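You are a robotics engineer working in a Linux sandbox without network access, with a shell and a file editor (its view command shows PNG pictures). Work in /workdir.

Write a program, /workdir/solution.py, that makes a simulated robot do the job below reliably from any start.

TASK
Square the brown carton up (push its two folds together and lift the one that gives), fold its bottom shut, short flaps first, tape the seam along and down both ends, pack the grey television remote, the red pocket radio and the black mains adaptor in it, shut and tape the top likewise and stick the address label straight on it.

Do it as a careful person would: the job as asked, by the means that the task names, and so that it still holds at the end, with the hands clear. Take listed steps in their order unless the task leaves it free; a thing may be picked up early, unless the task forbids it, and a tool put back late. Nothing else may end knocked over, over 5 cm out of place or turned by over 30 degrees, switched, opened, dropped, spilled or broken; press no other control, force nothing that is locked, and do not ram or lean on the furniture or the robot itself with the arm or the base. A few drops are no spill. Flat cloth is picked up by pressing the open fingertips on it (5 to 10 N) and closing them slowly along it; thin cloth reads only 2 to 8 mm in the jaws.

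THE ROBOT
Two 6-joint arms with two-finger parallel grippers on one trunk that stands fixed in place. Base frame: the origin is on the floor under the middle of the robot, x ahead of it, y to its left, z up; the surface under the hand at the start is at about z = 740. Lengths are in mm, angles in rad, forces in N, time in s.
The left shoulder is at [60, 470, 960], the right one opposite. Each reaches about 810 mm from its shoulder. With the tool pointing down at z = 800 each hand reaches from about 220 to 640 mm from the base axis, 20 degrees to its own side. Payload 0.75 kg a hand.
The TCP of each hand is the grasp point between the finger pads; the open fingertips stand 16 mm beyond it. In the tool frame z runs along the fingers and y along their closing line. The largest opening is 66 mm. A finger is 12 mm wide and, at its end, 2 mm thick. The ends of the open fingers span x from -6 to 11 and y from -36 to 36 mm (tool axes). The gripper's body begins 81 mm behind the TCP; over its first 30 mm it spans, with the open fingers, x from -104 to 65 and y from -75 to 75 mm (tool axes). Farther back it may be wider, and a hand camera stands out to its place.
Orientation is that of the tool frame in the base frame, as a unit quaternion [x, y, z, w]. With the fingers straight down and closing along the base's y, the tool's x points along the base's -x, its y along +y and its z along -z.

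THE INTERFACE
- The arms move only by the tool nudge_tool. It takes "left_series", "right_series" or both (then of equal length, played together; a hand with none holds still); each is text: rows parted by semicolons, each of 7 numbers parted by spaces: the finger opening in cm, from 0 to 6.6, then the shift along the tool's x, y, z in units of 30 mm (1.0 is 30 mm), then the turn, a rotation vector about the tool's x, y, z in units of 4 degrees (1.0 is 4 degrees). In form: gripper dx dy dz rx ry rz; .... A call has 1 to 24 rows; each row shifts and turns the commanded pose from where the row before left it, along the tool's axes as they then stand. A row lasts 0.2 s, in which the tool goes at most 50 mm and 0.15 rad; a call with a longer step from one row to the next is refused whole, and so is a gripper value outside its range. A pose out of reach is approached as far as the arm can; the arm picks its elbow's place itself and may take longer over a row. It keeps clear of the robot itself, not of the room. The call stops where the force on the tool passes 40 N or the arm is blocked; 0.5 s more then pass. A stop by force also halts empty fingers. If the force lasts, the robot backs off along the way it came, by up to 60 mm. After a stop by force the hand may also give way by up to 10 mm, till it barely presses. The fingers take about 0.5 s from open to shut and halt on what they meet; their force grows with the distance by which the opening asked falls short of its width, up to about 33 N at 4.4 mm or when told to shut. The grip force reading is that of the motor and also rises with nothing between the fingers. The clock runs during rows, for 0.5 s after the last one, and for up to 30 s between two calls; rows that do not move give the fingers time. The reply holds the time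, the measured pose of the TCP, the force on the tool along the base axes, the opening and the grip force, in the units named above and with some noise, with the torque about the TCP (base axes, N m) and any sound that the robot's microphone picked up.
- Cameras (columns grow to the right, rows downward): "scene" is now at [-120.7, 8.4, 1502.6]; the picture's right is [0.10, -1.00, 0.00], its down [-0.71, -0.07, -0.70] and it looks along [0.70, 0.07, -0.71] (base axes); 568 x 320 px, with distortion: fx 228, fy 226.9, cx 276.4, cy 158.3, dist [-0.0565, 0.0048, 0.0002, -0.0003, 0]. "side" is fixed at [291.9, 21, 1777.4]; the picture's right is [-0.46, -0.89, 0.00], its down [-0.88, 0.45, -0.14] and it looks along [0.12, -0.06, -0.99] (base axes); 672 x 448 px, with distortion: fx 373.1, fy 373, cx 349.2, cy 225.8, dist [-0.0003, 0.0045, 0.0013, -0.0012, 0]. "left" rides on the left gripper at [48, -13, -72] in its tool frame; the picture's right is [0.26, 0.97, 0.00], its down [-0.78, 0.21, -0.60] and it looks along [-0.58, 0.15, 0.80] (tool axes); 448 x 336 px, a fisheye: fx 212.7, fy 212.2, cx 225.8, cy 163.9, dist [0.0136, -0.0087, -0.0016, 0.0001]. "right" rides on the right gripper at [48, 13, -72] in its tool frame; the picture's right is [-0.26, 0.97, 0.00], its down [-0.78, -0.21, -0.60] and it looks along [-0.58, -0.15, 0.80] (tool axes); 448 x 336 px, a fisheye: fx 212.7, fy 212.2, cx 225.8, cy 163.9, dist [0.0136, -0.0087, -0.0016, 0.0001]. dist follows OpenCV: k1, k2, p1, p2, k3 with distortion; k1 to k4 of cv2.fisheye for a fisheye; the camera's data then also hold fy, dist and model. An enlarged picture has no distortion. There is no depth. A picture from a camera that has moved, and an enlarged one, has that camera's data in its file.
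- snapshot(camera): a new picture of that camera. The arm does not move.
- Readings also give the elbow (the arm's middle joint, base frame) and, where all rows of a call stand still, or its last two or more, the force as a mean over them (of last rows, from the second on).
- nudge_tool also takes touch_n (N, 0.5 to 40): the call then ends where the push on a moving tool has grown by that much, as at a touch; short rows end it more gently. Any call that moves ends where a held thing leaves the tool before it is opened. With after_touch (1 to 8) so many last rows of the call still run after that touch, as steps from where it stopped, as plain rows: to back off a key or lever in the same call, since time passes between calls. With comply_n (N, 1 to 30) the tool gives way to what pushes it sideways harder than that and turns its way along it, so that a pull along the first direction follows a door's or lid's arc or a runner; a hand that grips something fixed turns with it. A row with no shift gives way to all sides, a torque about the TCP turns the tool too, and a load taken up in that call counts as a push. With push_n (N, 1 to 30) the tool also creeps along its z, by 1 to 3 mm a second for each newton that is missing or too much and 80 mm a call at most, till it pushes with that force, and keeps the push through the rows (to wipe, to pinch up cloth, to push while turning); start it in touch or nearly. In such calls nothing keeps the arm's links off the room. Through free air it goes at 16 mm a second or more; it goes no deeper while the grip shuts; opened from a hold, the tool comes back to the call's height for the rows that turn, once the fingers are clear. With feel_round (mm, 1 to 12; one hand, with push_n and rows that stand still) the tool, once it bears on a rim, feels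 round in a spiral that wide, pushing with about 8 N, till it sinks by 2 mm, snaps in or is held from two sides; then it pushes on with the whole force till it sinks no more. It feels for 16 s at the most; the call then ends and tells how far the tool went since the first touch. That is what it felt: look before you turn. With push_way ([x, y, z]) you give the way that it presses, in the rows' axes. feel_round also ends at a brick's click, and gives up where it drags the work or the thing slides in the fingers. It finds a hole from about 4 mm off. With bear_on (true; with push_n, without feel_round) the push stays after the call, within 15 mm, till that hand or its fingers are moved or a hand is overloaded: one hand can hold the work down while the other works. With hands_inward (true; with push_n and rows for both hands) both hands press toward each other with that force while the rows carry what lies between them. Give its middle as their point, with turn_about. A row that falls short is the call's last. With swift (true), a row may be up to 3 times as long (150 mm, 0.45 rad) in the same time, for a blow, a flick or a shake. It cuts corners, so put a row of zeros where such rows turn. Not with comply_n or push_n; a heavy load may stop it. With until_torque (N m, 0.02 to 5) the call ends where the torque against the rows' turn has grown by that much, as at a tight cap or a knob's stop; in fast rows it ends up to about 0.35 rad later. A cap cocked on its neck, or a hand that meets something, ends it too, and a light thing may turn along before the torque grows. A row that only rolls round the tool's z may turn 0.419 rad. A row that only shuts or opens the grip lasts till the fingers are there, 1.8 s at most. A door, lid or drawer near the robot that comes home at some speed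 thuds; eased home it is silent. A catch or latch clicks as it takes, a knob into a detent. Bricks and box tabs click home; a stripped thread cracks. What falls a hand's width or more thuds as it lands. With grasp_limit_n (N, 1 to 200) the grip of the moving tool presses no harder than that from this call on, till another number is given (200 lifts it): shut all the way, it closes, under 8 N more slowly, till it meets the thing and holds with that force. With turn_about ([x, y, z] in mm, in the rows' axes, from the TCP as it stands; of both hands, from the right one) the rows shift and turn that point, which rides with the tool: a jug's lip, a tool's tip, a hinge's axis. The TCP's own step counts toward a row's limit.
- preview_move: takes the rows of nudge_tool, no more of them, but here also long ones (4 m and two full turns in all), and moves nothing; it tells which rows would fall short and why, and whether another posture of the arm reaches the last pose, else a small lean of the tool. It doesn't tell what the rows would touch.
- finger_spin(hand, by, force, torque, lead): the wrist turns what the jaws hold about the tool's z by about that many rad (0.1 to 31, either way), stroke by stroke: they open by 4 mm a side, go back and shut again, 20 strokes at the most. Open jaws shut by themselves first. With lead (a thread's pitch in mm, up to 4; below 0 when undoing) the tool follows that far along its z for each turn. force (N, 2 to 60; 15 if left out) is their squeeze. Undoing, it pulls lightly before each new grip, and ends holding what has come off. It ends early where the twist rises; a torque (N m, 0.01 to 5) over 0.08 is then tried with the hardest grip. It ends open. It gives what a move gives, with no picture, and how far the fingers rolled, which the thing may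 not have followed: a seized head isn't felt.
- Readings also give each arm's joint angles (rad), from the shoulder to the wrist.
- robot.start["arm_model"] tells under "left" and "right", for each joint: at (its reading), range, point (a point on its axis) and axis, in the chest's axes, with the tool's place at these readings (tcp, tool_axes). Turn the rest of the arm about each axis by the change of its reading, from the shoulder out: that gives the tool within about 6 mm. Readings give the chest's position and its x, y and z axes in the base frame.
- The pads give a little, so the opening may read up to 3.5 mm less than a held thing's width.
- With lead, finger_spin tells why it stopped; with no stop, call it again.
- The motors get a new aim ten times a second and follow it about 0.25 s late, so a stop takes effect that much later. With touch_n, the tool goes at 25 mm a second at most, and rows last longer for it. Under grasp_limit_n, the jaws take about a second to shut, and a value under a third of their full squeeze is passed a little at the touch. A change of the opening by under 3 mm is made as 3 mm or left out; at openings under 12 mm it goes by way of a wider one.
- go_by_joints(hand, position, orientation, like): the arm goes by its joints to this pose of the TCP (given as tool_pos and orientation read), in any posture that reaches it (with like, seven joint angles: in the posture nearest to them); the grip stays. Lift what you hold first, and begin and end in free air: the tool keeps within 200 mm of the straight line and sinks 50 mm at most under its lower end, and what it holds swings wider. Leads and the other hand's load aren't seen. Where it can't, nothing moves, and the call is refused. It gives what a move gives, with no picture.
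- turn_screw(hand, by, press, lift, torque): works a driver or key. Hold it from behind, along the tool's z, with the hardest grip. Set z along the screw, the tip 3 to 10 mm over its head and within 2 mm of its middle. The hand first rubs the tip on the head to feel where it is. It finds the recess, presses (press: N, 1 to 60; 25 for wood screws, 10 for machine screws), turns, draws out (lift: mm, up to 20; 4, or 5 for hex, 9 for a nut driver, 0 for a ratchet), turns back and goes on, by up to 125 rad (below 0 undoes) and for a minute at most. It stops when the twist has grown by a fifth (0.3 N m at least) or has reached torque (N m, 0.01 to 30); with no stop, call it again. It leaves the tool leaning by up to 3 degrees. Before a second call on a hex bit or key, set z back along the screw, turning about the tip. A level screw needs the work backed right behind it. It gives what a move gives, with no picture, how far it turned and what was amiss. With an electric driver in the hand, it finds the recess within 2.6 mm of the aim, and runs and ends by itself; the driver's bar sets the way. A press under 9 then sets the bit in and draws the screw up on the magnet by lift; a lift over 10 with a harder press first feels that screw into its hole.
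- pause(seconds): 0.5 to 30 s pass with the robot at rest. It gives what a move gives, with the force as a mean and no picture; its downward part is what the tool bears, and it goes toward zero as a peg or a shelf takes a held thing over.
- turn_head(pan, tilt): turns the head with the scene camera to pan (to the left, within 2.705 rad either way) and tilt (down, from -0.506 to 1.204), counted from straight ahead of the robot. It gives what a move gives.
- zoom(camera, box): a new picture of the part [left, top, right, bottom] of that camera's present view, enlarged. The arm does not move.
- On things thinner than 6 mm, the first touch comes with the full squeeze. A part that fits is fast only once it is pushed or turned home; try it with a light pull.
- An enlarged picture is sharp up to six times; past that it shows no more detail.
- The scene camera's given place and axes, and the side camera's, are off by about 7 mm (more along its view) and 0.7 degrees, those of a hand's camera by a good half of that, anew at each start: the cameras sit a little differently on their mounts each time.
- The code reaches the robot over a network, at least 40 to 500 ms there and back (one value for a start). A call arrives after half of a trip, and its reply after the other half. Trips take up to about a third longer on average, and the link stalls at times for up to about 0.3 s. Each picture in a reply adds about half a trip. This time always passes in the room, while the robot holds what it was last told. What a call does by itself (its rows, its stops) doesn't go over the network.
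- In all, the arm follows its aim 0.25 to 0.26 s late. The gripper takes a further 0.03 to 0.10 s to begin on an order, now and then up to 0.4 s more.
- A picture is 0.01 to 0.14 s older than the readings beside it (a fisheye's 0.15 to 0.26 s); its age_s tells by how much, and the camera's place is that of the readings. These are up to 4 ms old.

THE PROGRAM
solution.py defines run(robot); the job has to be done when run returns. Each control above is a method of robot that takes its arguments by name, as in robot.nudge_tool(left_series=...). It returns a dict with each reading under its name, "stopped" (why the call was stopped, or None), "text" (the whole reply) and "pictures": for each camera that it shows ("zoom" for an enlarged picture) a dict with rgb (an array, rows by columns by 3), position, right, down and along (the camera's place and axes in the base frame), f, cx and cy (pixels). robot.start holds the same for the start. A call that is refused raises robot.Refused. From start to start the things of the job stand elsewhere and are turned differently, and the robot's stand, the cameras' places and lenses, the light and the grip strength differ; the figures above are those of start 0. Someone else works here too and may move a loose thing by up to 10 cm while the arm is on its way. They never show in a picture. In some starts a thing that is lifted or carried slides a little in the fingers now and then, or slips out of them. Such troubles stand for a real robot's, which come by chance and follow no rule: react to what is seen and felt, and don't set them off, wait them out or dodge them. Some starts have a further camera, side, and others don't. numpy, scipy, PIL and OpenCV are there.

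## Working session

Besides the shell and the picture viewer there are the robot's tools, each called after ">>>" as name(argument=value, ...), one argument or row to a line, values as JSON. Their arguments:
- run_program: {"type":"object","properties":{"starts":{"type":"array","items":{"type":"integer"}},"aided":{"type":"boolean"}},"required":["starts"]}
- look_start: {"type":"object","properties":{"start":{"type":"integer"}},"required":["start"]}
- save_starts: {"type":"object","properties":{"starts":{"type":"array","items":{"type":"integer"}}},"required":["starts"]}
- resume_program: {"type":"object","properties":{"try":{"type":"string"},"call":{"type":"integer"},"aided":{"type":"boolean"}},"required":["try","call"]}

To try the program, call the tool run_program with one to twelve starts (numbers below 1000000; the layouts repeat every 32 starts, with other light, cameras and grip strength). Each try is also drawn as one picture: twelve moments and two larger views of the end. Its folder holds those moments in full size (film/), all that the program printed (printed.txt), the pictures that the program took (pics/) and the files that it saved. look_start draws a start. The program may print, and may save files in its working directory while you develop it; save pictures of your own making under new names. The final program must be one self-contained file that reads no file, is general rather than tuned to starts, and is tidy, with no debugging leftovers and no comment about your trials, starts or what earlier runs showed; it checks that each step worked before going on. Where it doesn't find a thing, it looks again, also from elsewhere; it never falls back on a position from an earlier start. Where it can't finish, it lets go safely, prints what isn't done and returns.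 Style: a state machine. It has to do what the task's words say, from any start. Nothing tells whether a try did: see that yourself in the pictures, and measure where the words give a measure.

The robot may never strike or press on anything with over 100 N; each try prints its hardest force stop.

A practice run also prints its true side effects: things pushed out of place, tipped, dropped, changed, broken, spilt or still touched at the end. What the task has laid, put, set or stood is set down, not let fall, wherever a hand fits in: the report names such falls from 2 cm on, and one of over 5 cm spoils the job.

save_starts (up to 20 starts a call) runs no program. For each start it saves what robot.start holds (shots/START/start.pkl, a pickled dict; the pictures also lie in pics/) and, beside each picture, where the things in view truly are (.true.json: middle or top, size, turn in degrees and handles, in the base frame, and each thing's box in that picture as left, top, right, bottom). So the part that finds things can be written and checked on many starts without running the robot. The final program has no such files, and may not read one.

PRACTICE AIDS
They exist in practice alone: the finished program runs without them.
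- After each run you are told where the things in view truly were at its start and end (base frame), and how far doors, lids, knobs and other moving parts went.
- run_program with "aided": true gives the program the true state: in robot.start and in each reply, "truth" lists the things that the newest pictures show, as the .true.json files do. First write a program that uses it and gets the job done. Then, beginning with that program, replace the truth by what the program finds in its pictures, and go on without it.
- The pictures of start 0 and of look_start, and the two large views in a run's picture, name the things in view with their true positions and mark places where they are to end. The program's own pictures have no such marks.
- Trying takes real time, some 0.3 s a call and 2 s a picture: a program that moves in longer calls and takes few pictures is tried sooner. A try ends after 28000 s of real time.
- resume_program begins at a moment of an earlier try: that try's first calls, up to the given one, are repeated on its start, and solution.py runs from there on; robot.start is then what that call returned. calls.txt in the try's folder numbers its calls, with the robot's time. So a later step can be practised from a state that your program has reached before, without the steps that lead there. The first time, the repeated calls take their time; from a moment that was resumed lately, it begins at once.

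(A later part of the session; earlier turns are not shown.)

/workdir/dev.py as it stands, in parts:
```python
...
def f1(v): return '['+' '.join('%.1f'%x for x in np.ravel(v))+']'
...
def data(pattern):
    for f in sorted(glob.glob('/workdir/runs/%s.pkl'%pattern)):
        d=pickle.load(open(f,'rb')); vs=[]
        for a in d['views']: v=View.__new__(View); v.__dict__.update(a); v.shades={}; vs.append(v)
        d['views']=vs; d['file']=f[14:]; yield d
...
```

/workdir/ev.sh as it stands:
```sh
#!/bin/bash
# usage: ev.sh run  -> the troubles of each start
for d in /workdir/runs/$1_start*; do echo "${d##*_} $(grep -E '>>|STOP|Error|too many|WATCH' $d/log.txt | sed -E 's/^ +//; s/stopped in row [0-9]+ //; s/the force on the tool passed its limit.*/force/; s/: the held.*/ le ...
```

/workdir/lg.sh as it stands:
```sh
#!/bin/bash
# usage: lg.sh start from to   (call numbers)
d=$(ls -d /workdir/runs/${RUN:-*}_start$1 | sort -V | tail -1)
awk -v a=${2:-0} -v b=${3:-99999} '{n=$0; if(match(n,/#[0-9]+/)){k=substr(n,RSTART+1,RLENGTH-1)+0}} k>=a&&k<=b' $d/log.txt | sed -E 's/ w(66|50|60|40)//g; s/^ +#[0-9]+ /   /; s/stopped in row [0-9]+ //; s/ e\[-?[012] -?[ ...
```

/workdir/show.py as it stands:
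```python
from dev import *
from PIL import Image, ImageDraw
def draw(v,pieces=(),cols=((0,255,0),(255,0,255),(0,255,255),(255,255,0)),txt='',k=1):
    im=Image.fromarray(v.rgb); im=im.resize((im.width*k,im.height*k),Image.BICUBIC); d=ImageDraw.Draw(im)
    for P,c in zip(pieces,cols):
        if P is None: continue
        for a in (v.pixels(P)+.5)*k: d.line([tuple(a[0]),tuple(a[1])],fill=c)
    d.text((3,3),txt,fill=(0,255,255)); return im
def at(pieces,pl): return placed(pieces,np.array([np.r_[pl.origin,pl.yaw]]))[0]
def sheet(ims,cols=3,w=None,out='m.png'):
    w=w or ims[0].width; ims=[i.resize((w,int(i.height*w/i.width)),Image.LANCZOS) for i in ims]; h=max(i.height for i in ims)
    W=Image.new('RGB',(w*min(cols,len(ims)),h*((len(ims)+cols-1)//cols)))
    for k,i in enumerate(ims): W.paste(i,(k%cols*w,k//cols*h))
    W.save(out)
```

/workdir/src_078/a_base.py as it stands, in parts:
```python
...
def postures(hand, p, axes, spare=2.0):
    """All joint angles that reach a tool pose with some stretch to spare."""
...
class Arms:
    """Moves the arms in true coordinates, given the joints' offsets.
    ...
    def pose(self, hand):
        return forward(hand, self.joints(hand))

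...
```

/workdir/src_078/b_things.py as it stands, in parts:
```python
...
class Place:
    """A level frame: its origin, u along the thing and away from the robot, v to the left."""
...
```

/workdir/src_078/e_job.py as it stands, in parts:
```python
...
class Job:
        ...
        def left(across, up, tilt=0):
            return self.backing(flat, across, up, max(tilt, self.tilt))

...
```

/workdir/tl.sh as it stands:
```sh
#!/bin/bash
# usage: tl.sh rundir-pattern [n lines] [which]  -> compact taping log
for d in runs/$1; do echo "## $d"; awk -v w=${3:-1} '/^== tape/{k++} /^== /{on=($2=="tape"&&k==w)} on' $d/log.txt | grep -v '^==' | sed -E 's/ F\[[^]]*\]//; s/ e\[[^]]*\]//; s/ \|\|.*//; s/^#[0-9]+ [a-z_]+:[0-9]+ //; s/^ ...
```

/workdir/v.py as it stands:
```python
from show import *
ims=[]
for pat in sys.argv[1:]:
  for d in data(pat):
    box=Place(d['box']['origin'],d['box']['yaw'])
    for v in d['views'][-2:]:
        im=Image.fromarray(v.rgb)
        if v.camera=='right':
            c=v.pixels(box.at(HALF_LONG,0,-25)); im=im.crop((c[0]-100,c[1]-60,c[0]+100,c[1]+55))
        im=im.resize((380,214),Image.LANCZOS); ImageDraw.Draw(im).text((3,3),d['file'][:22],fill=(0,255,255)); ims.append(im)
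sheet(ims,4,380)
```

```bash
cd /workdir; W=70 bash ev.sh 078
```

```text
start64 #153 roller [ 7. 11.  0.] 0.9|#155 roller [7. 1. 0.] 0.85|#171 roller [12. 15.  0.] 0.83|#215 covered 1.0 1.0 1.0|#281 stowed remote [ 2. 37.  0.] 0 0.84|#319 stowed adaptor [  0. -25.   0.] -1 0.8|#354 stowed radio [ 4. -9. 30.] -91 0.79|#395 STOP (right hand) left|#450 STOP (left hand): force|#474 roller [15. 10.  0.] 0.82|#476 roller [4. 2. 0.] 0.83|#491 roller [-22.  17.   0.] 0.92|#503 tape: the right wrist cannot follow to [  55. -141.  998.]|#525 covered 1.0 0.0 1.0|#553 roller [11. 11.  0.] 0.81|#555 roller [6. 2. 0.] 0.84|#570 roller [7. 6. 0.] 0.85|#582 tape: the right wrist cannot follow to [  55. -133.  998.]|#603 covered 1.0 0.0 0.75|#631 roller [ 8. 13.  0.] 0.85|#633 roller [7. 2. 0.] 0.81|#650 roller [-16.   6.   0.] 0.87|#663 tape: the right wrist cannot follow to [  53. -136.  998.]|#684 covered 1.0 0.0 1.0|too many setbacks| END check_tape call 675 t 1109
start65 #154 roller [ 6. 12.  0.] 0.9|#156 roller [6. 0. 0.] 0.9|#173 roller [50. 11.  0.] 0.67|#218 covered 1.0 1.0 1.0|#323 stowed adaptor [  3. -22.   0.] -1 0.78|#361 stowed remote [ 2. 43.  0.] 1 0.78|#381 stowed radio [-10.  -6.  30.] -89 0.68|#455 roller [ 2. 10.  0.] 0.87|#457 roller [2. 1. 0.] 0.84|#474 roller [4. 6. 0.] 0.89|#519 covered 0.6923076923076923 1.0 1.0|#547 roller [ 4. 20.  0.] 0.82|#549 roller [2. 2. 0.] 0.87|#565 roller [8. 3. 0.] 0.87|#610 covered 1.0 1.0 1.0| END done call 652 t 1083
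start66 #122 STOP (right hand) left|#134 STOP (left hand): force|#158 roller [ 2. 19.  0.] 0.89|#160 roller [3. 1. 0.] 0.88|#179 roller [5. 0. 0.] 0.74|#226 covered 0.6153846153846154 0.5 0.0|#253 roller [ 6. 19.  0.] 0.87|#255 roller [6. 2. 0.] 0.9|#273 roller [0. 6. 0.] 0.8|#319 covered 1.0 1.0 1.0|#388 stowed remote [ 5. 39.  0.] 0 0.8|#427 stowed adaptor [ -3. -25.   0.] -5 0.8|#464 stowed radio [  1. -43.  30.] -91 0.57|#545 roller [ 2. 13.  0.] 0.85|#547 roller [4. 2. 0.] 0.84|#561 roller [1. 7. 0.] 0.84|#573 tape: the right wrist cannot follow to [  70. -125.  998.]|#594 covered 0.15384615384615385 0.0 1.0|#622 roller [ 2. 13.  0.] 0.85|#624 roller [3. 2. 0.] 0.85|#640 roller [6. 6. 0.] 0.82|#652 tape: the right wrist cannot follow to [  70. -110.  998.]|#673 covered 0.6153846153846154 0.0 1.0|#701 roller [ 2. 10.  0.] 0.84|#703 roller [2. 1. 0.] 0.86|#719 roller [3. 5. 0.] 0.84|#766 covered 1.0 1.0 1.0| END done call 808 t 1293
start67 #164 STOP (right hand) left|#205 roller [8. 9. 0.] 0.87|#207 roller [4. 1. 0.] 0.86|#225 roller [44.  3.  0.] 0.73|#270 covered 0.8461538461538461 1.0 1.0|#341 stowed remote [ 2. 38.  0.] 1 0.79|#380 stowed adaptor [  1. -25.   0.] 0 0.79|#400 stowed radio [  1. -12.  30.] -90 0.76|#419 STOP (right hand) left|#443 STOP (right hand) left|#478 roller [11. -2.  0.] 0.85|#480 roller [-1.  0.  0.] 0.9|#496 roller [3. 4. 0.] 0.89|#542 covered 1.0 0.0 1.0|#570 roller [ 2. 22.  0.] 0.84|#572 roller [-1.  3.  0.] 0.91|#587 roller [7. 2. 0.] 0.87|#634 covered 1.0 0.0 1.0|#662 roller [ 7. 33.  0.] 0.8|#664 roller [-1.  2.  0.] 0.86|#681 roller [4. 0. 0.] 0.81|#727 covered 1.0 0.0 1.0|#755 roller [ 7. 44.  0.] 0.78|#757 roller [10.  1.  0.] 0.85|#773 roller [ 5. -0.  0.] 0.8|#819 covered 1.0 1.0 1.0|#839 STOP (right hand): force| END done call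 864 t 1542
start69 #135 STOP (right hand) left|#169 roller [ 1. 10.  0.] 0.85|#171 roller [-1.  1.  0.] 0.84|#186 roller [19.  6.  0.] 0.84|#232 covered 0.8461538461538461 1.0 1.0|#314 STOP (right hand) left|#314 pack: the arm was (right hand) left|#346 stowed remote [ 2. 38.  0.] 0 0.81|#383 stowed adaptor [ -2. -26.   0.] -1 0.81|#402 stowed radio [48. 66. 30.] -81 0.56|#428 STOP (right hand) left|#452 STOP (right hand) left|#484 STOP (right hand) left|#484 take_gun: the arm was (right hand) left|#490 STOP (right hand): force|#491 STOP (right hand): force|#491 letting go: the arm was (right hand): force|#509 roller [ 2. 10.  0.] 0.88|#511 roller [3. 1. 0.] 0.85|#527 roller [  5. -10.   0.] 0.84|#532 tape: the roller is not on the lid|#554 covered 0.0 0.5 1.0|#581 heard: thud / STOP (right hand) left|#581 tape: the arm was (right hand) left|#602 covered 0.0 0.75 0.75|too many setbacks| END check_tape call 595 t 1123
start70 #123 STOP (right hand) left|#177 STOP (left hand): force|#178 STOP (left hand): force|#180 STOP (left hand): force|#203 roller [10. 14.  0.] 0.85|#205 roller [14.  2.  0.] 0.81|#222 roller [34.  5.  0.] 0.64|#270 covered 1.0 1.0 1.0|#356 stowed remote [ 4. 39.  0.] 1 0.75|#391 stowed adaptor [  3. -27.   0.] -1 0.8|#411 stowed radio [  1. -10.  30.] -90 0.75|#430 STOP (right hand) left|#454 STOP (right hand) left|#477 STOP (right hand) left|#490 STOP (left hand): force|#492 STOP (left hand): force|#518 STOP (right hand): force|#520 roller [ 5. -5.  0.] 0.71|#522 roller [ 5. -0.  0.] 0.74|#538 roller [ 10. -15.   0.] 0.66|#543 tape: the roller is not on the lid|#566 covered 0.3076923076923077 0.0 0.25|#575 fold_long: the left hand does not reach [ 355. -222.  858.]|#590 covered 0.3076923076923077 0.0 0.75|#597 fold_long: the left hand does not reach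 [ 353. -222.  868.]|#612 covered 0.23076923076923078 0.0 0.0|too many setbacks| END check_tape call 603 t 1092
start71 #83 STOP (right hand): force|#102 stand: the opened carton is not to be seen|#167 STOP (right hand) left|#191 STOP (right hand) left|#224 STOP (left hand): force|#226 STOP (left hand): force|#249 roller [6. 9. 0.] 0.84|#251 roller [5. 0. 0.] 0.85|#266 roller [25.  8.  0.] 0.85|#315 covered 1.0 1.0 1.0|#379 stowed remote [ 3. 39.  0.] 1 0.8|#417 stowed adaptor [  2. -25.   0.] -1 0.85|#454 stowed radio [-2. -8. 30.] -90 0.74|#473 STOP (right hand) left|#497 STOP (right hand) left|#532 roller [1. 8. 0.] 0.9|#534 roller [4. 1. 0.] 0.89|#551 roller [10.  3.  0.] 0.84|#597 covered 1.0 1.0 1.0|#603 STOP (right hand): force| END done call 642 t 1148
start73 #60 STOP (right hand): force|#103 STOP (right hand) left|#158 roller [-1.  4.  0.] 0.88|#160 roller [-1.  0.  0.] 0.9|#176 roller [47.  2.  0.] 0.71|#222 covered 0.6153846153846154 0.5 1.0|#248 roller [2. 6. 0.] 0.85|#250 roller [1. 1. 0.] 0.85|#264 roller [-2. -1.  0.] 0.85|#309 covered 1.0 0.5 1.0|#335 roller [-4. 16.  0.] 0.81|#337 roller [-3.  3.  0.] 0.8|#353 roller [-3. -1.  0.] 0.84|#400 covered 1.0 0.5 1.0|#426 roller [ 1. 16.  0.] 0.81|#428 roller [ 1. -0.  0.] 0.82|#445 roller [5. 2. 0.] 0.78|#489 covered 1.0 0.5 1.0|#489 check_tape: the tape does not stick|#500 covered 1.0 0.5 1.0|#500 check_tape: the tape does not stick|too many setbacks| END check_tape call 491 t 764
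start74 #125 STOP (right hand) left|#149 STOP (right hand) left|#161 STOP (left hand): force|#163 STOP (left hand): force|#186 roller [-6.  9.  0.] 0.9|#188 roller [-4.  0.  0.] 0.87|#205 roller [30. 10.  0.] 0.83|#251 covered 0.8461538461538461 0.25 1.0|#278 roller [-1. 12.  0.] 0.88|#280 roller [-2.  1.  0.] 0.86|#297 roller [17.  2.  0.] 0.79|#342 covered 0.9230769230769231 1.0 1.0|#384 pack: the radio is not in the jaws|#430 stowed adaptor [ -1. -26.   0.] -1 0.8|#486 stowed remote [ 4. 38.  0.] 1 0.77|#505 stowed radio [13. -9. 30.] -91 0.75|#524 STOP (right hand) left|#538 STOP (left hand): force|#539 STOP (left hand): force|#540 STOP (left hand): force|#564 roller [-5.  6.  0.] 0.87|#566 roller [-5.  1.  0.] 0.86|#582 roller [41.  6.  0.] 0.6|#587 tape: the roller is not on the lid|#609 covered 0.23076923076923078 0.0 1.0|#637 roller [0. 9. 0.] 0.9|#639 roller [8. 0. 0.] 0.83|#655 roller [55.  4.  0.] 0.55|#660 tape: the roller is not on the lid|#681 covered 0.23076923076923078 0.0 1.0|too many setbacks| END check_tape call 672 t 1030
start78 #154 roller [ 3. 14.  0.] 0.81|#156 roller [ 4. -0.  0.] 0.85|#174 roller [20.  6.  0.] 0.86|#219 covered 1.0 1.0 1.0|#287 stowed remote [-2. 39.  0.] 0 0.75|#302 STOP (left hand) left|#302 pack: the arm was (left hand) left|#349 stowed adaptor [  4. -24.   0.] 0 0.87|#382 stowed radio [ -0. -12.  30.] -90 0.75|#457 roller [1. 9. 0.] 0.93|#459 roller [1. 1. 0.] 0.93|#475 roller [7. 6. 0.] 0.85|#488 tape: the right wrist cannot follow to [ 92. -83. 998.]|#509 covered 1.0 0.0 1.0|#538 roller [0. 9. 0.] 0.93|#540 roller [1. 1. 0.] 0.91|#557 roller [7. 6. 0.] 0.84|#570 tape: the right wrist cannot follow to [ 92. -82. 998.]|#591 covered 1.0 0.0 1.0|#628 roller [3. 9. 0.] 0.92|#630 roller [3. 1. 0.] 0.93|#650 roller [-27.  28.   0.]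 0.73|#661 tape: the right wrist cannot follow to [ 174. -116. 1018.]|too many setbacks| END tape call 626 t 1096
start80 #155 roller [ 9. 13.  0.] 0.89|#157 roller [10.  1.  0.] 0.87|#174 roller [13.  6.  0.] 0.85|#217 covered 1.0 1.0 1.0|#284 stowed adaptor [  1. -24.   0.] -2 0.85|#321 stowed remote [ 5. 41.  0.] 0 0.75|#358 stowed radio [19. 58. 30.] -113 0.52|#439 roller [7. 7. 0.] 0.89|#441 roller [ 6. -0.  0.] 0.88|#456 roller [-20.  15.   0.] 0.86|#499 covered 1.0 1.0 1.0| END done call 541 t 920
start85 #101 STOP (right hand) left|#157 roller [0. 8. 0.] 0.85|#159 roller [-0. -0.  0.] 0.87|#176 roller [1. 8. 0.] 0.79|#221 covered 1.0 1.0 1.0|#261 pack: a finger is not down beside the remote|#273 pack: the remote has been moved|#309 pack: the adaptor is not to be seen|#321 pack: the adaptor is not to be seen|#333 pack: the adaptor is not to be seen|#345 pack: the adaptor is not to be seen|too many setbacks| END pack call 335 t 584
```

```bash
cd /workdir && cat > st.sh <<'E'
#!/bin/bash
# usage: st.sh RUN start from to  -> compact log
RUN=$1 W=${W:-170} bash lg.sh $2 $3 $4 | sed -E 's/ F\[[^]]*\]//g; s/(crease_short|fold_long|tape_far_end|tape_near_end|tape_seam|turn_over|take_gun)://; s/the force on the tool passed its limit at/force/; s/\(the readings.*//; s/: the held thing left.*/ left/'
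E
chmod +x st.sh; ./st.sh 078 64 225 252 | grep -E 'see|==|in\[' | tail -12; ./st.sh 078 64 372 473 | grep -E 'see|==|STOP'; ./st.sh 078 64 436 456;  bash tl.sh 078_start64 40 2
```

```text
#240 spread:549 |L[361 -131 890] |R[337 -239 890] || in[346 -197 748] y-11 sq92
#241 spread:550 |L[367 -94 880] e[-3 -6 14] |R[329 -294 858] e[2 1 3] || in[346 -194 748] y-11 sq92 bt-54 ft-28
#243 spread:552 |L[370 -86 969] e[-0 1 -6] |R[328 -296 963] || in[343 -187 748] y-13 sq92 bt-28 ft-13
#244 spread:553 |L[326 403 1054] e[-3 1 -0] |R[329 -538 1054] || in[343 -187 748] y-13 sq92 bt-28
== pack call 244 t 408
   see open carton (1) [345 -183] y-13 s0.70 [-2 1 -14 -30] err[-3 -2] 0.2
   see remote (1) [338 177] y1 s0.85 err[-7 -2] 0.7
   see radio (1) [320 96] y1 s0.89 err[-4 -2] 0.8
   see adaptor (1) [496 135] y180 s0.90 err[-4 -1] -0.4
#249 pick:621 |L[338 179 881] || in[343 -187 748] y-13 sq92 bt-28 ft-13 rem[340 173 750] y0 rad[320 92 754] y0 ada[495 130 755] y0
#250 pick:622 |L[338 178 861] || in[343 -187 748] y-13 sq92 bt-28 ft-13
   see remote (1) [340 179] y1 s0.81 err[-4 -1] 0.7
   see open carton (1) [339 -177] y-11 s0.73 [87 -1 -14 -28] err[-6 -1] 0.7
   see open carton (1) [339 -177] y-11 s0.75 [88 -1 -14 -29] err[-5 -1] 0.8
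   STOP (right hand) left
   see open carton (1) [333 -179] y-11 s0.77 [87 79 -15 -28] err[-5 -2] 0.6
   see open carton (1) [328 -179] y-11 s0.76 [86 79 -14 -26] err[-6 -2] -0.3
   see open carton (1) [323 -179] y-11 s0.74 [86 79 -13 -29] err[-5 -2] 0.2
== fold_long call 444 t 762
   STOP (left hand): force 40 N 
== take_gun call 460 t 789
   see shut carton (2) [320 -189] y-11 s0.43 err[-3 -2] 0.7
   see gun (1) [450 -438] y11 s0.90 err[9 -2] 0.8 old
   see gun (1) [453 -436] y11 s0.83 err[12 -0] 0.9
== tape call 472 t 805
#436 299 |R[428 -184 910] w52 || in[329 -183 748] y-11 sq92 bt-28 ft-13 lt86 rt82
#437 300 |R[428 -184 841] w52
#438 301 |R[431 -183 811] e[1 0 3] w52 || in[329 -183 748] y-11 sq92 bt-28 ft-13 lt86 rt116
#439 302 |R[432 -184 810] w21 || in[323 -183 748] y-11 sq92 bt-28 ft-13 lt86 rt137
#441 304 |R[431 -183 809] w44 || in[323 -183 748] y-11 sq92 bt-28 ft-13 lt86 rt125
#442 305 |R[425 -183 930] w44 || in[323 -183 748] y-11 sq92 bt-28 ft-13 lt86 rt82
#443 fold_short:244 |R[328 -538 1056] || in[323 -183 748] y-11 sq92 bt-28 lt86 rt82
   see open carton (1) [323 -179] y-11 s0.74 [86 79 -13 -29] err[-5 -2] 0.2
== fold_long call 444 t 762
#445 335 |L[359 -21 931] e[1 -0 6] |R[296 -321 928] || in[323 -183 748] y-11 sq92 bt-28 ft-13 lt86 rt82
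#446 336 |L[356 -37 880] e[2 1 4] |R[299 -304 877]
#447 339 |L[350 -63 887] |R[304 -280 885] || in[323 -180 748] y-11 sq92 bt-18 ft-13 lt86 rt82
#448 339 |L[348 -78 890] |R[306 -263 889] || in[323 -179 748] y-12 sq92 bt-3 lt86 rt82
#449 339 |L[346 -96 888] e[3 2 -0] |R[312 -242 890] || in[324 -186 748] y-12 sq91 bt23 ft12 lt86 rt83
   STOP (left hand): force 40 N 
#451 339 |L[344 -112 886] e[5 5 6] w59 |R[315 -229 881] e[1 -4 1] || in[324 -192 748] y-12 sq91 bt40 ft22 lt87 rt85
#452 339 |L[337 -136 875] e[0 -4 9] w59 |R[316 -209 867] || in[321 -193 748] y-12 sq91 bt61 ft47 lt88 rt88
#453 339 |L[334 -146 859] e[-0 -5 10] w59 |R[319 -198 850] e[0 3 2] || in[321 -193 748] y-12 sq91 bt78 ft69
#454 340 |L[331 -145 849] e[-4 -3 2] |R[320 -195 837] e[1 3 2] || in[321 -193 748] y-12 sq91 ft80
#455 341 |L[252 -162 841] e[-2 4 -7] || in[319 -193 748] y-11 sq91
#456 342 |L[251 -167 841] e[-3 -1 1]
## runs/078_start64
<145 7 81> a-0 b2 T0.07 t0 [152 -3 74] |   #474 >> roller [15. 10.  0.] 0.82 | <145 -4 77> a0 b-1 T-0.00 t0 [151 -6 69] |   #476 >> roller [4. 2. 0.] 0.83 | <140 -6 -33> a-0 b-1 T0.10 t0 [145 -5 -41] | <132 -3 -41> a-0 b-2 T0.11 t0 [137 -1 -49] | <125 -3 -45> a0 b-2 T-0.04 t0 [129 -2 -52] | <124 -4 -45> a0 b-2 T-0.21 t0 [128 -2 -51] | <123 -4 -42> a0 b-2 T-0.05 t0 [124 -1 -50] | <125 -3 -43> a-2 b-1 T-0.78 t5 [133 -3 -52] *rip | <123 -1 -42> a-3 b-1 T-0.88 t8 [136 -3 -51] | <124 -2 -43> a-4 b-1 T-0.95 t10 [136 -3 -51] w23 | <124 -2 -32> a-3 b-1 T-0.90 t10 [136 -4 -40] w23 | <124 -2 -32> a-3 b-1 T-1.03 t12 [136 -3 -40] w23 *rip | <124 -2 -22> a-4 b-1 T-0.95 t12 [136 -4 -29] w23 | <123 -2 -21> a-4 b-1 T-1.05 t13 [137 -4 -28] w24 | <124 -2 -12> a-3 b-1 T-1.06 t13 [136 -4 -19] w24 | <117 9 30> a1 b2 T0.02 t0 [116 -3 28] |   #491 >> roller [-22.  17.   0.] 0.92 | <103 -6 28>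 a1 b-2 T-0.07 t0 [101 -2 27] | <103 -3 9> a1 b-2 T0.21 t0 [101 -0 7] *rip | <100 -4 8> a0 b-3 T0.48 t0 [101 0 5] *rip | <53 -5 9> a-0 b-3 T0.58 t0 [55 1 4] *rip | <32 -4 9> a-1 b-3 T0.41 t0 [35 2 6] *rip, rip | <-11 -8 8> a-0 b-4 T-0.12 t0 [-7 2 7] *rip | <-46 -12 9> a1 b-5 T-0.36 t0 [-48 3 6] *rip | <-93 -14 8> a1 b-5 T-0.44 t0 [-94 3 7] |   #503 >> tape: the right wrist cannot follow to [  55. -141.  998.] *rip | <-106 -17 54> a0 b-5 T0.21 t0 [-107 -3 55] *snap | <116 -208 85> a0 b-5 T0.22 t0 [122 -192 82] | 
```

```bash
cd /workdir && python3 - <<'E'
from show import *
ims=[]
for p in '078_start64/data/*after-tape','078_start65/data/*after-tape','078_start78/data/*after-tape','078_start73/data/*after-tape':
    for d in list(data(p))[:2]:
        for v in d['views'][1:3]:
            im=draw(v,txt=d['file'][4:20]); w,h=im.size; ims.append(im.crop((w*.2,0,w*.8,h*.8)))
sheet(ims,6,260)
a=Arms.__new__(Arms); 
for x,y,yaw in (319,-193,-11),(349,-169,-17),(343,-151,-2):
  for droop in 0,4,8:
    g=Gun(None,Place([x,y,839],yaw)); g.droop=droop; out=[]
    for st in (-102,4,-35),(-108,16,-45),(-OUT-6,14,-54),(-OUT-10,-14,-58),(-OUT+4,-54,-58):
        q=postures('right',*g.pose(*st)); out.append(' '.join(f1(k) for k in q[:1]) or 'none')
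    print(x,droop,' | '.join(out))
E
```

```text
319 0 [1.0 0.1 2.8 2.6 1.7 -0.5] | [1.2 0.0 2.9 2.7 1.6 -0.7] | [1.5 0.1 2.9 2.9 1.6 -0.9] | [1.5 0.4 2.8 3.0 1.8 -1.1] | [1.4 0.6 2.8 2.8 2.0 -1.1]
319 4 [1.0 -0.0 2.9 2.6 1.6 -0.5] | [1.2 -0.0 2.9 2.8 1.5 -0.7] | [1.5 0.1 2.9 3.0 1.6 -0.9] | [1.6 0.3 2.9 -0.0 -1.8 2.1] | [1.5 0.6 2.8 3.0 2.0 -1.1]
319 8 [1.1 -0.1 2.9 2.7 1.4 -0.5] | [1.3 -0.1 2.9 2.9 1.4 -0.7] | [1.6 0.0 2.9 0.0 -1.5 2.2] | [1.7 0.3 2.9 -3.0 1.7 -1.0] | none
349 0 [1.1 0.1 2.7 2.7 1.6 -0.5] | [1.2 0.1 2.7 2.8 1.5 -0.7] | [1.4 0.2 2.7 3.0 1.5 -0.9] | [1.5 0.4 2.7 3.0 1.7 -1.0] | [1.4 0.6 2.6 2.9 1.8 -1.1]
349 4 [1.1 0.1 2.7 2.8 1.5 -0.5] | [1.2 0.1 2.7 2.9 1.4 -0.7] | [1.5 0.1 2.7 -0.1 -1.5 2.2] | [1.5 0.3 2.7 -0.0 -1.6 2.1] | [1.4 0.5 2.7 3.0 1.8 -1.0]
349 8 [1.1 0.0 2.7 2.9 1.4 -0.5] | [1.3 0.0 2.7 3.0 1.3 -0.7] | [1.5 0.1 2.7 0.0 -1.4 2.2] | [1.6 0.3 2.7 -3.0 1.5 -1.0] | [1.5 0.5 2.7 0.0 -1.7 2.1]
343 0 [0.8 0.1 2.7 2.3 1.7 -0.4] | [0.9 0.1 2.7 2.3 1.6 -0.6] | [1.2 0.1 2.8 2.5 1.6 -0.9] | [1.2 0.4 2.8 2.5 1.8 -1.1] | [1.1 0.6 2.7 2.4 1.9 -1.2]
343 4 [0.8 0.1 2.7 2.3 1.6 -0.4] | [1.0 0.0 2.8 2.4 1.5 -0.6] | [1.2 0.1 2.8 2.6 1.6 -0.8] | [1.3 0.3 2.8 2.6 1.7 -1.0] | [1.2 0.6 2.8 2.5 1.9 -1.2]
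343 8 [0.9 -0.0 2.7 2.3 1.5 -0.3] | [1.0 -0.1 2.8 2.4 1.4 -0.5] | [1.3 0.0 2.9 2.7 1.5 -0.8] | [1.4 0.3 2.9 2.8 1.7 -1.0] | [1.3 0.5 2.8 2.6 1.9 -1.1]
```

View /workdir/m.png

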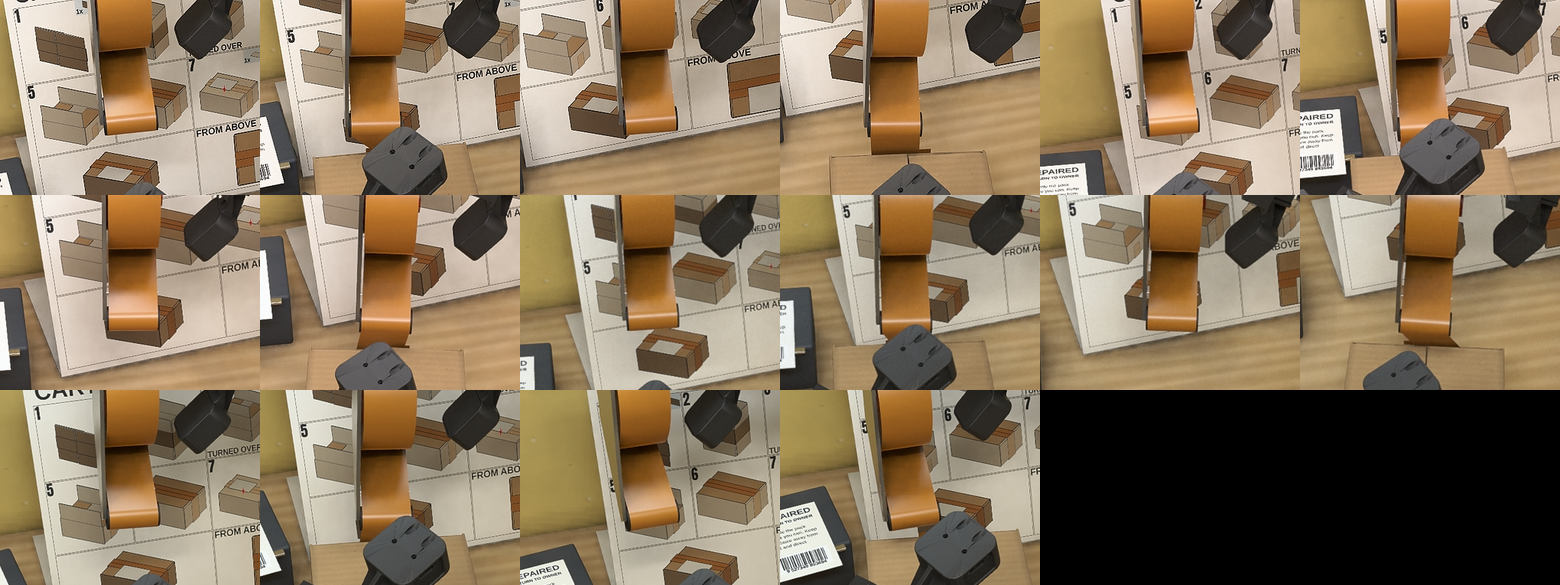

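```bash
cd /workdir && python3 - <<'E'
from dev import *
NS['LIMITS']=LIMITS.copy(); NS['LIMITS'][3]=[-4,4]; NS['LIMITS'][4]=[0,3]
def worst(x,y,yaw,z,droop,lean=-58,tw=-12):
    g=Gun(None,Place([x,y,z],yaw)); g.droop=droop; Q=[]
    for st,t in ((-OUT-6,14,lean+4),0),((-OUT-10,-14,lean),0),((-OUT+4,-15,lean),tw),((-OUT+4,-54,lean),tw):
        g.twist=t; q=postures('right',*g.pose(*st)); Q.append(q[0] if q else np.full(6,np.nan))
    Q=np.array(Q); Q[:,3]%=2*np.pi; return '%.2f/%.2f/%.2f'%(Q[:,3].max(),Q[:,4].max(),Q[:,2].max())
for z in 839,911:
  for x,y in (335,-195),(350,-195),(350,-175),(380,-195),(405,-195):
    print(z,x,y,' | '.join('y%d '%yaw+' '.join(worst(x,y,yaw,z,d) for d in (0,8)) for yaw in (-15,-10,-5,0)))
print([worst(350,-195,-10,839,8,l) for l in (-58,-54,-50)],[worst(350,-195,-10,839,8,-58,t) for t in (0,-10,-20)])
E
bash tl.sh 078_start67 60 2 | cut -c1-100,1500-4000; bash tl.sh 078_start73 60 2 | cut -c1-50,1400-4000;  python3 v.py '078_start67/data/*after-check_tape' '078_start73/data/*after-check_tape' '078_start65/data/*after-check_tape' '078_start74/data/[23]*after-check_tape'
```

```text
839 335 -195 y-15 3.00/1.97/2.81 3.27/1.86/2.83 | y-10 2.81/2.03/2.88 3.11/1.96/2.91 | y-5 2.57/2.05/2.93 2.89/2.04/2.97 | y0 2.27/2.00/2.96 2.59/2.05/3.03
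839 350 -195 y-15 2.90/1.95/2.80 3.17/1.86/2.83 | y-10 2.70/2.00/2.86 3.00/1.95/2.90 | y-5 2.46/2.00/2.91 2.76/2.00/2.96 | y0 2.16/1.94/2.93 2.44/1.97/3.01
839 350 -175 y-15 2.92/1.88/2.74 3.18/1.78/2.76 | y-10 2.74/1.93/2.80 3.01/1.86/2.83 | y-5 2.53/1.95/2.85 2.80/1.92/2.89 | y0 2.27/1.93/2.88 2.53/1.93/2.95
839 380 -195 y-15 2.73/1.90/2.77 2.99/1.83/2.81 | y-10 2.52/1.93/2.82 2.78/1.89/2.87 | y-5 2.27/1.91/2.85 2.52/1.90/2.92 | y0 2.00/1.86/2.87 2.21/1.85/2.95
839 405 -195 y-15 2.60/1.86/2.73 2.84/1.79/2.78 | y-10 2.39/1.87/2.77 2.62/1.83/2.84 | y-5 2.15/1.85/2.80 2.36/1.83/2.88 | y0 1.91/1.82/2.81 2.08/1.79/2.89
911 335 -195 y-15 2.99/1.60/2.81 3.28/1.44/2.83 | y-10 2.81/1.65/2.88 3.11/1.48/2.91 | y-5 2.59/1.69/2.93 2.88/1.53/2.97 | y0 2.33/1.73/2.97 2.57/1.57/3.02
911 350 -195 y-15 2.90/1.60/2.80 3.18/1.44/2.83 | y-10 2.71/1.65/2.86 2.98/1.48/2.90 | y-5 2.48/1.69/2.91 2.74/1.53/2.96 | y0 2.22/1.72/2.94 2.43/1.58/3.00
911 350 -175 y-15 2.92/1.55/2.74 3.18/1.41/2.76 | y-10 2.74/1.60/2.80 3.00/1.45/2.83 | y-5 2.54/1.65/2.85 2.78/1.50/2.89 | y0 2.30/1.69/2.89 2.51/1.54/2.94
911 380 -195 y-15 2.73/1.59/2.77 2.97/1.44/2.81 | y-10 2.53/1.64/2.82 2.76/1.48/2.87 | y-5 2.30/1.68/2.86 2.50/1.53/2.91 | y0 2.06/1.71/2.88 2.21/1.59/2.93
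911 405 -195 y-15 2.60/1.58/2.73 2.82/1.44/2.78 | y-10 2.40/1.63/2.78 2.59/1.49/2.83 | y-5 2.18/1.67/2.81 2.34/1.54/2.86 | y0 1.95/1.71/2.81 2.08/1.59/2.88
['3.00/1.95/2.90', '2.95/1.92/2.90', '2.89/1.88/2.90'] ['3.00/1.95/2.90', '3.00/1.95/2.90', '3.00/1.95/2.90']
## runs/078_start67
<152 -9 70> a-1 b-0 T0.06 t0 [151 -6 72] |   #478 >> roller [11. -2.  0.] 0.85 | <153 -8 70> a-1 b-0 -21] w23 | <-127 -27 -24> a-0 b-6 T1.03 t-8 [-132 -3 -23] w23 | <-127 -24 -34> a-0 b-6 T0.90 t-8 [-132 1 -32] w23 | <-126 -22 -33> a2 b-5 T1.07 t-10 [-135 1 -36] w24 | <-126 -23 -45> a1 b-6 T0.99 t-10 [-134 1 -47] w24 | <-126 -22 -47> a1 b-5 T0.96 t-10 [-134 1 -49] w24 | <-126 -22 -49> a1 b-5 T0.84 t-10 [-133 -1 -49] w24 *snap | <-127 -22 -50> a1 b-5 T0.88 t-10 [-135 -2 -49] w24 | <-160 -15 -57> a-9 b-3 T0.23 t0 [-139 -3 -41] w24 | <-164 -15 48> a-9 b-2 T0.27 t0 [-141 -4 64] w24 | 
## runs/078_start73
<152 39 70> a-0 b3 T0.00 t0 [152 -5 71] |   #248 >] w24 *snap, rip | <-128 -18 -34> a-3 b-3 T1.02 t-7 [-129 -0 -24] w24 | <-130 -15 -44> a-4 b-2 T0.73 t-7 [-128 -0 -31] w24 *rip | <-130 -12 -45> a-2 b-1 T1.12 t-12 [-134 -1 -38] w25 | <-130 -9 -55> a-2 b-1 T0.93 t-12 [-132 1 -47] w25 | <-129 -10 -55> a-1 b-1 T1.20 t-14 [-135 1 -50] w25 | <-130 -9 -67> a-2 b-1 T0.97 t-14 [-134 1 -60] w25 *snap | <-129 -9 -69> a-2 b-1 T1.03 t-14 [-132 0 -61] w26 | <-169 -14 -79> a-14 b-0 T0.14 t0 [-135 -1 -49] w26 | <-176 -18 25> a-14 b-0 T0.29 t0 [-144 -4 53] w25 | 
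```

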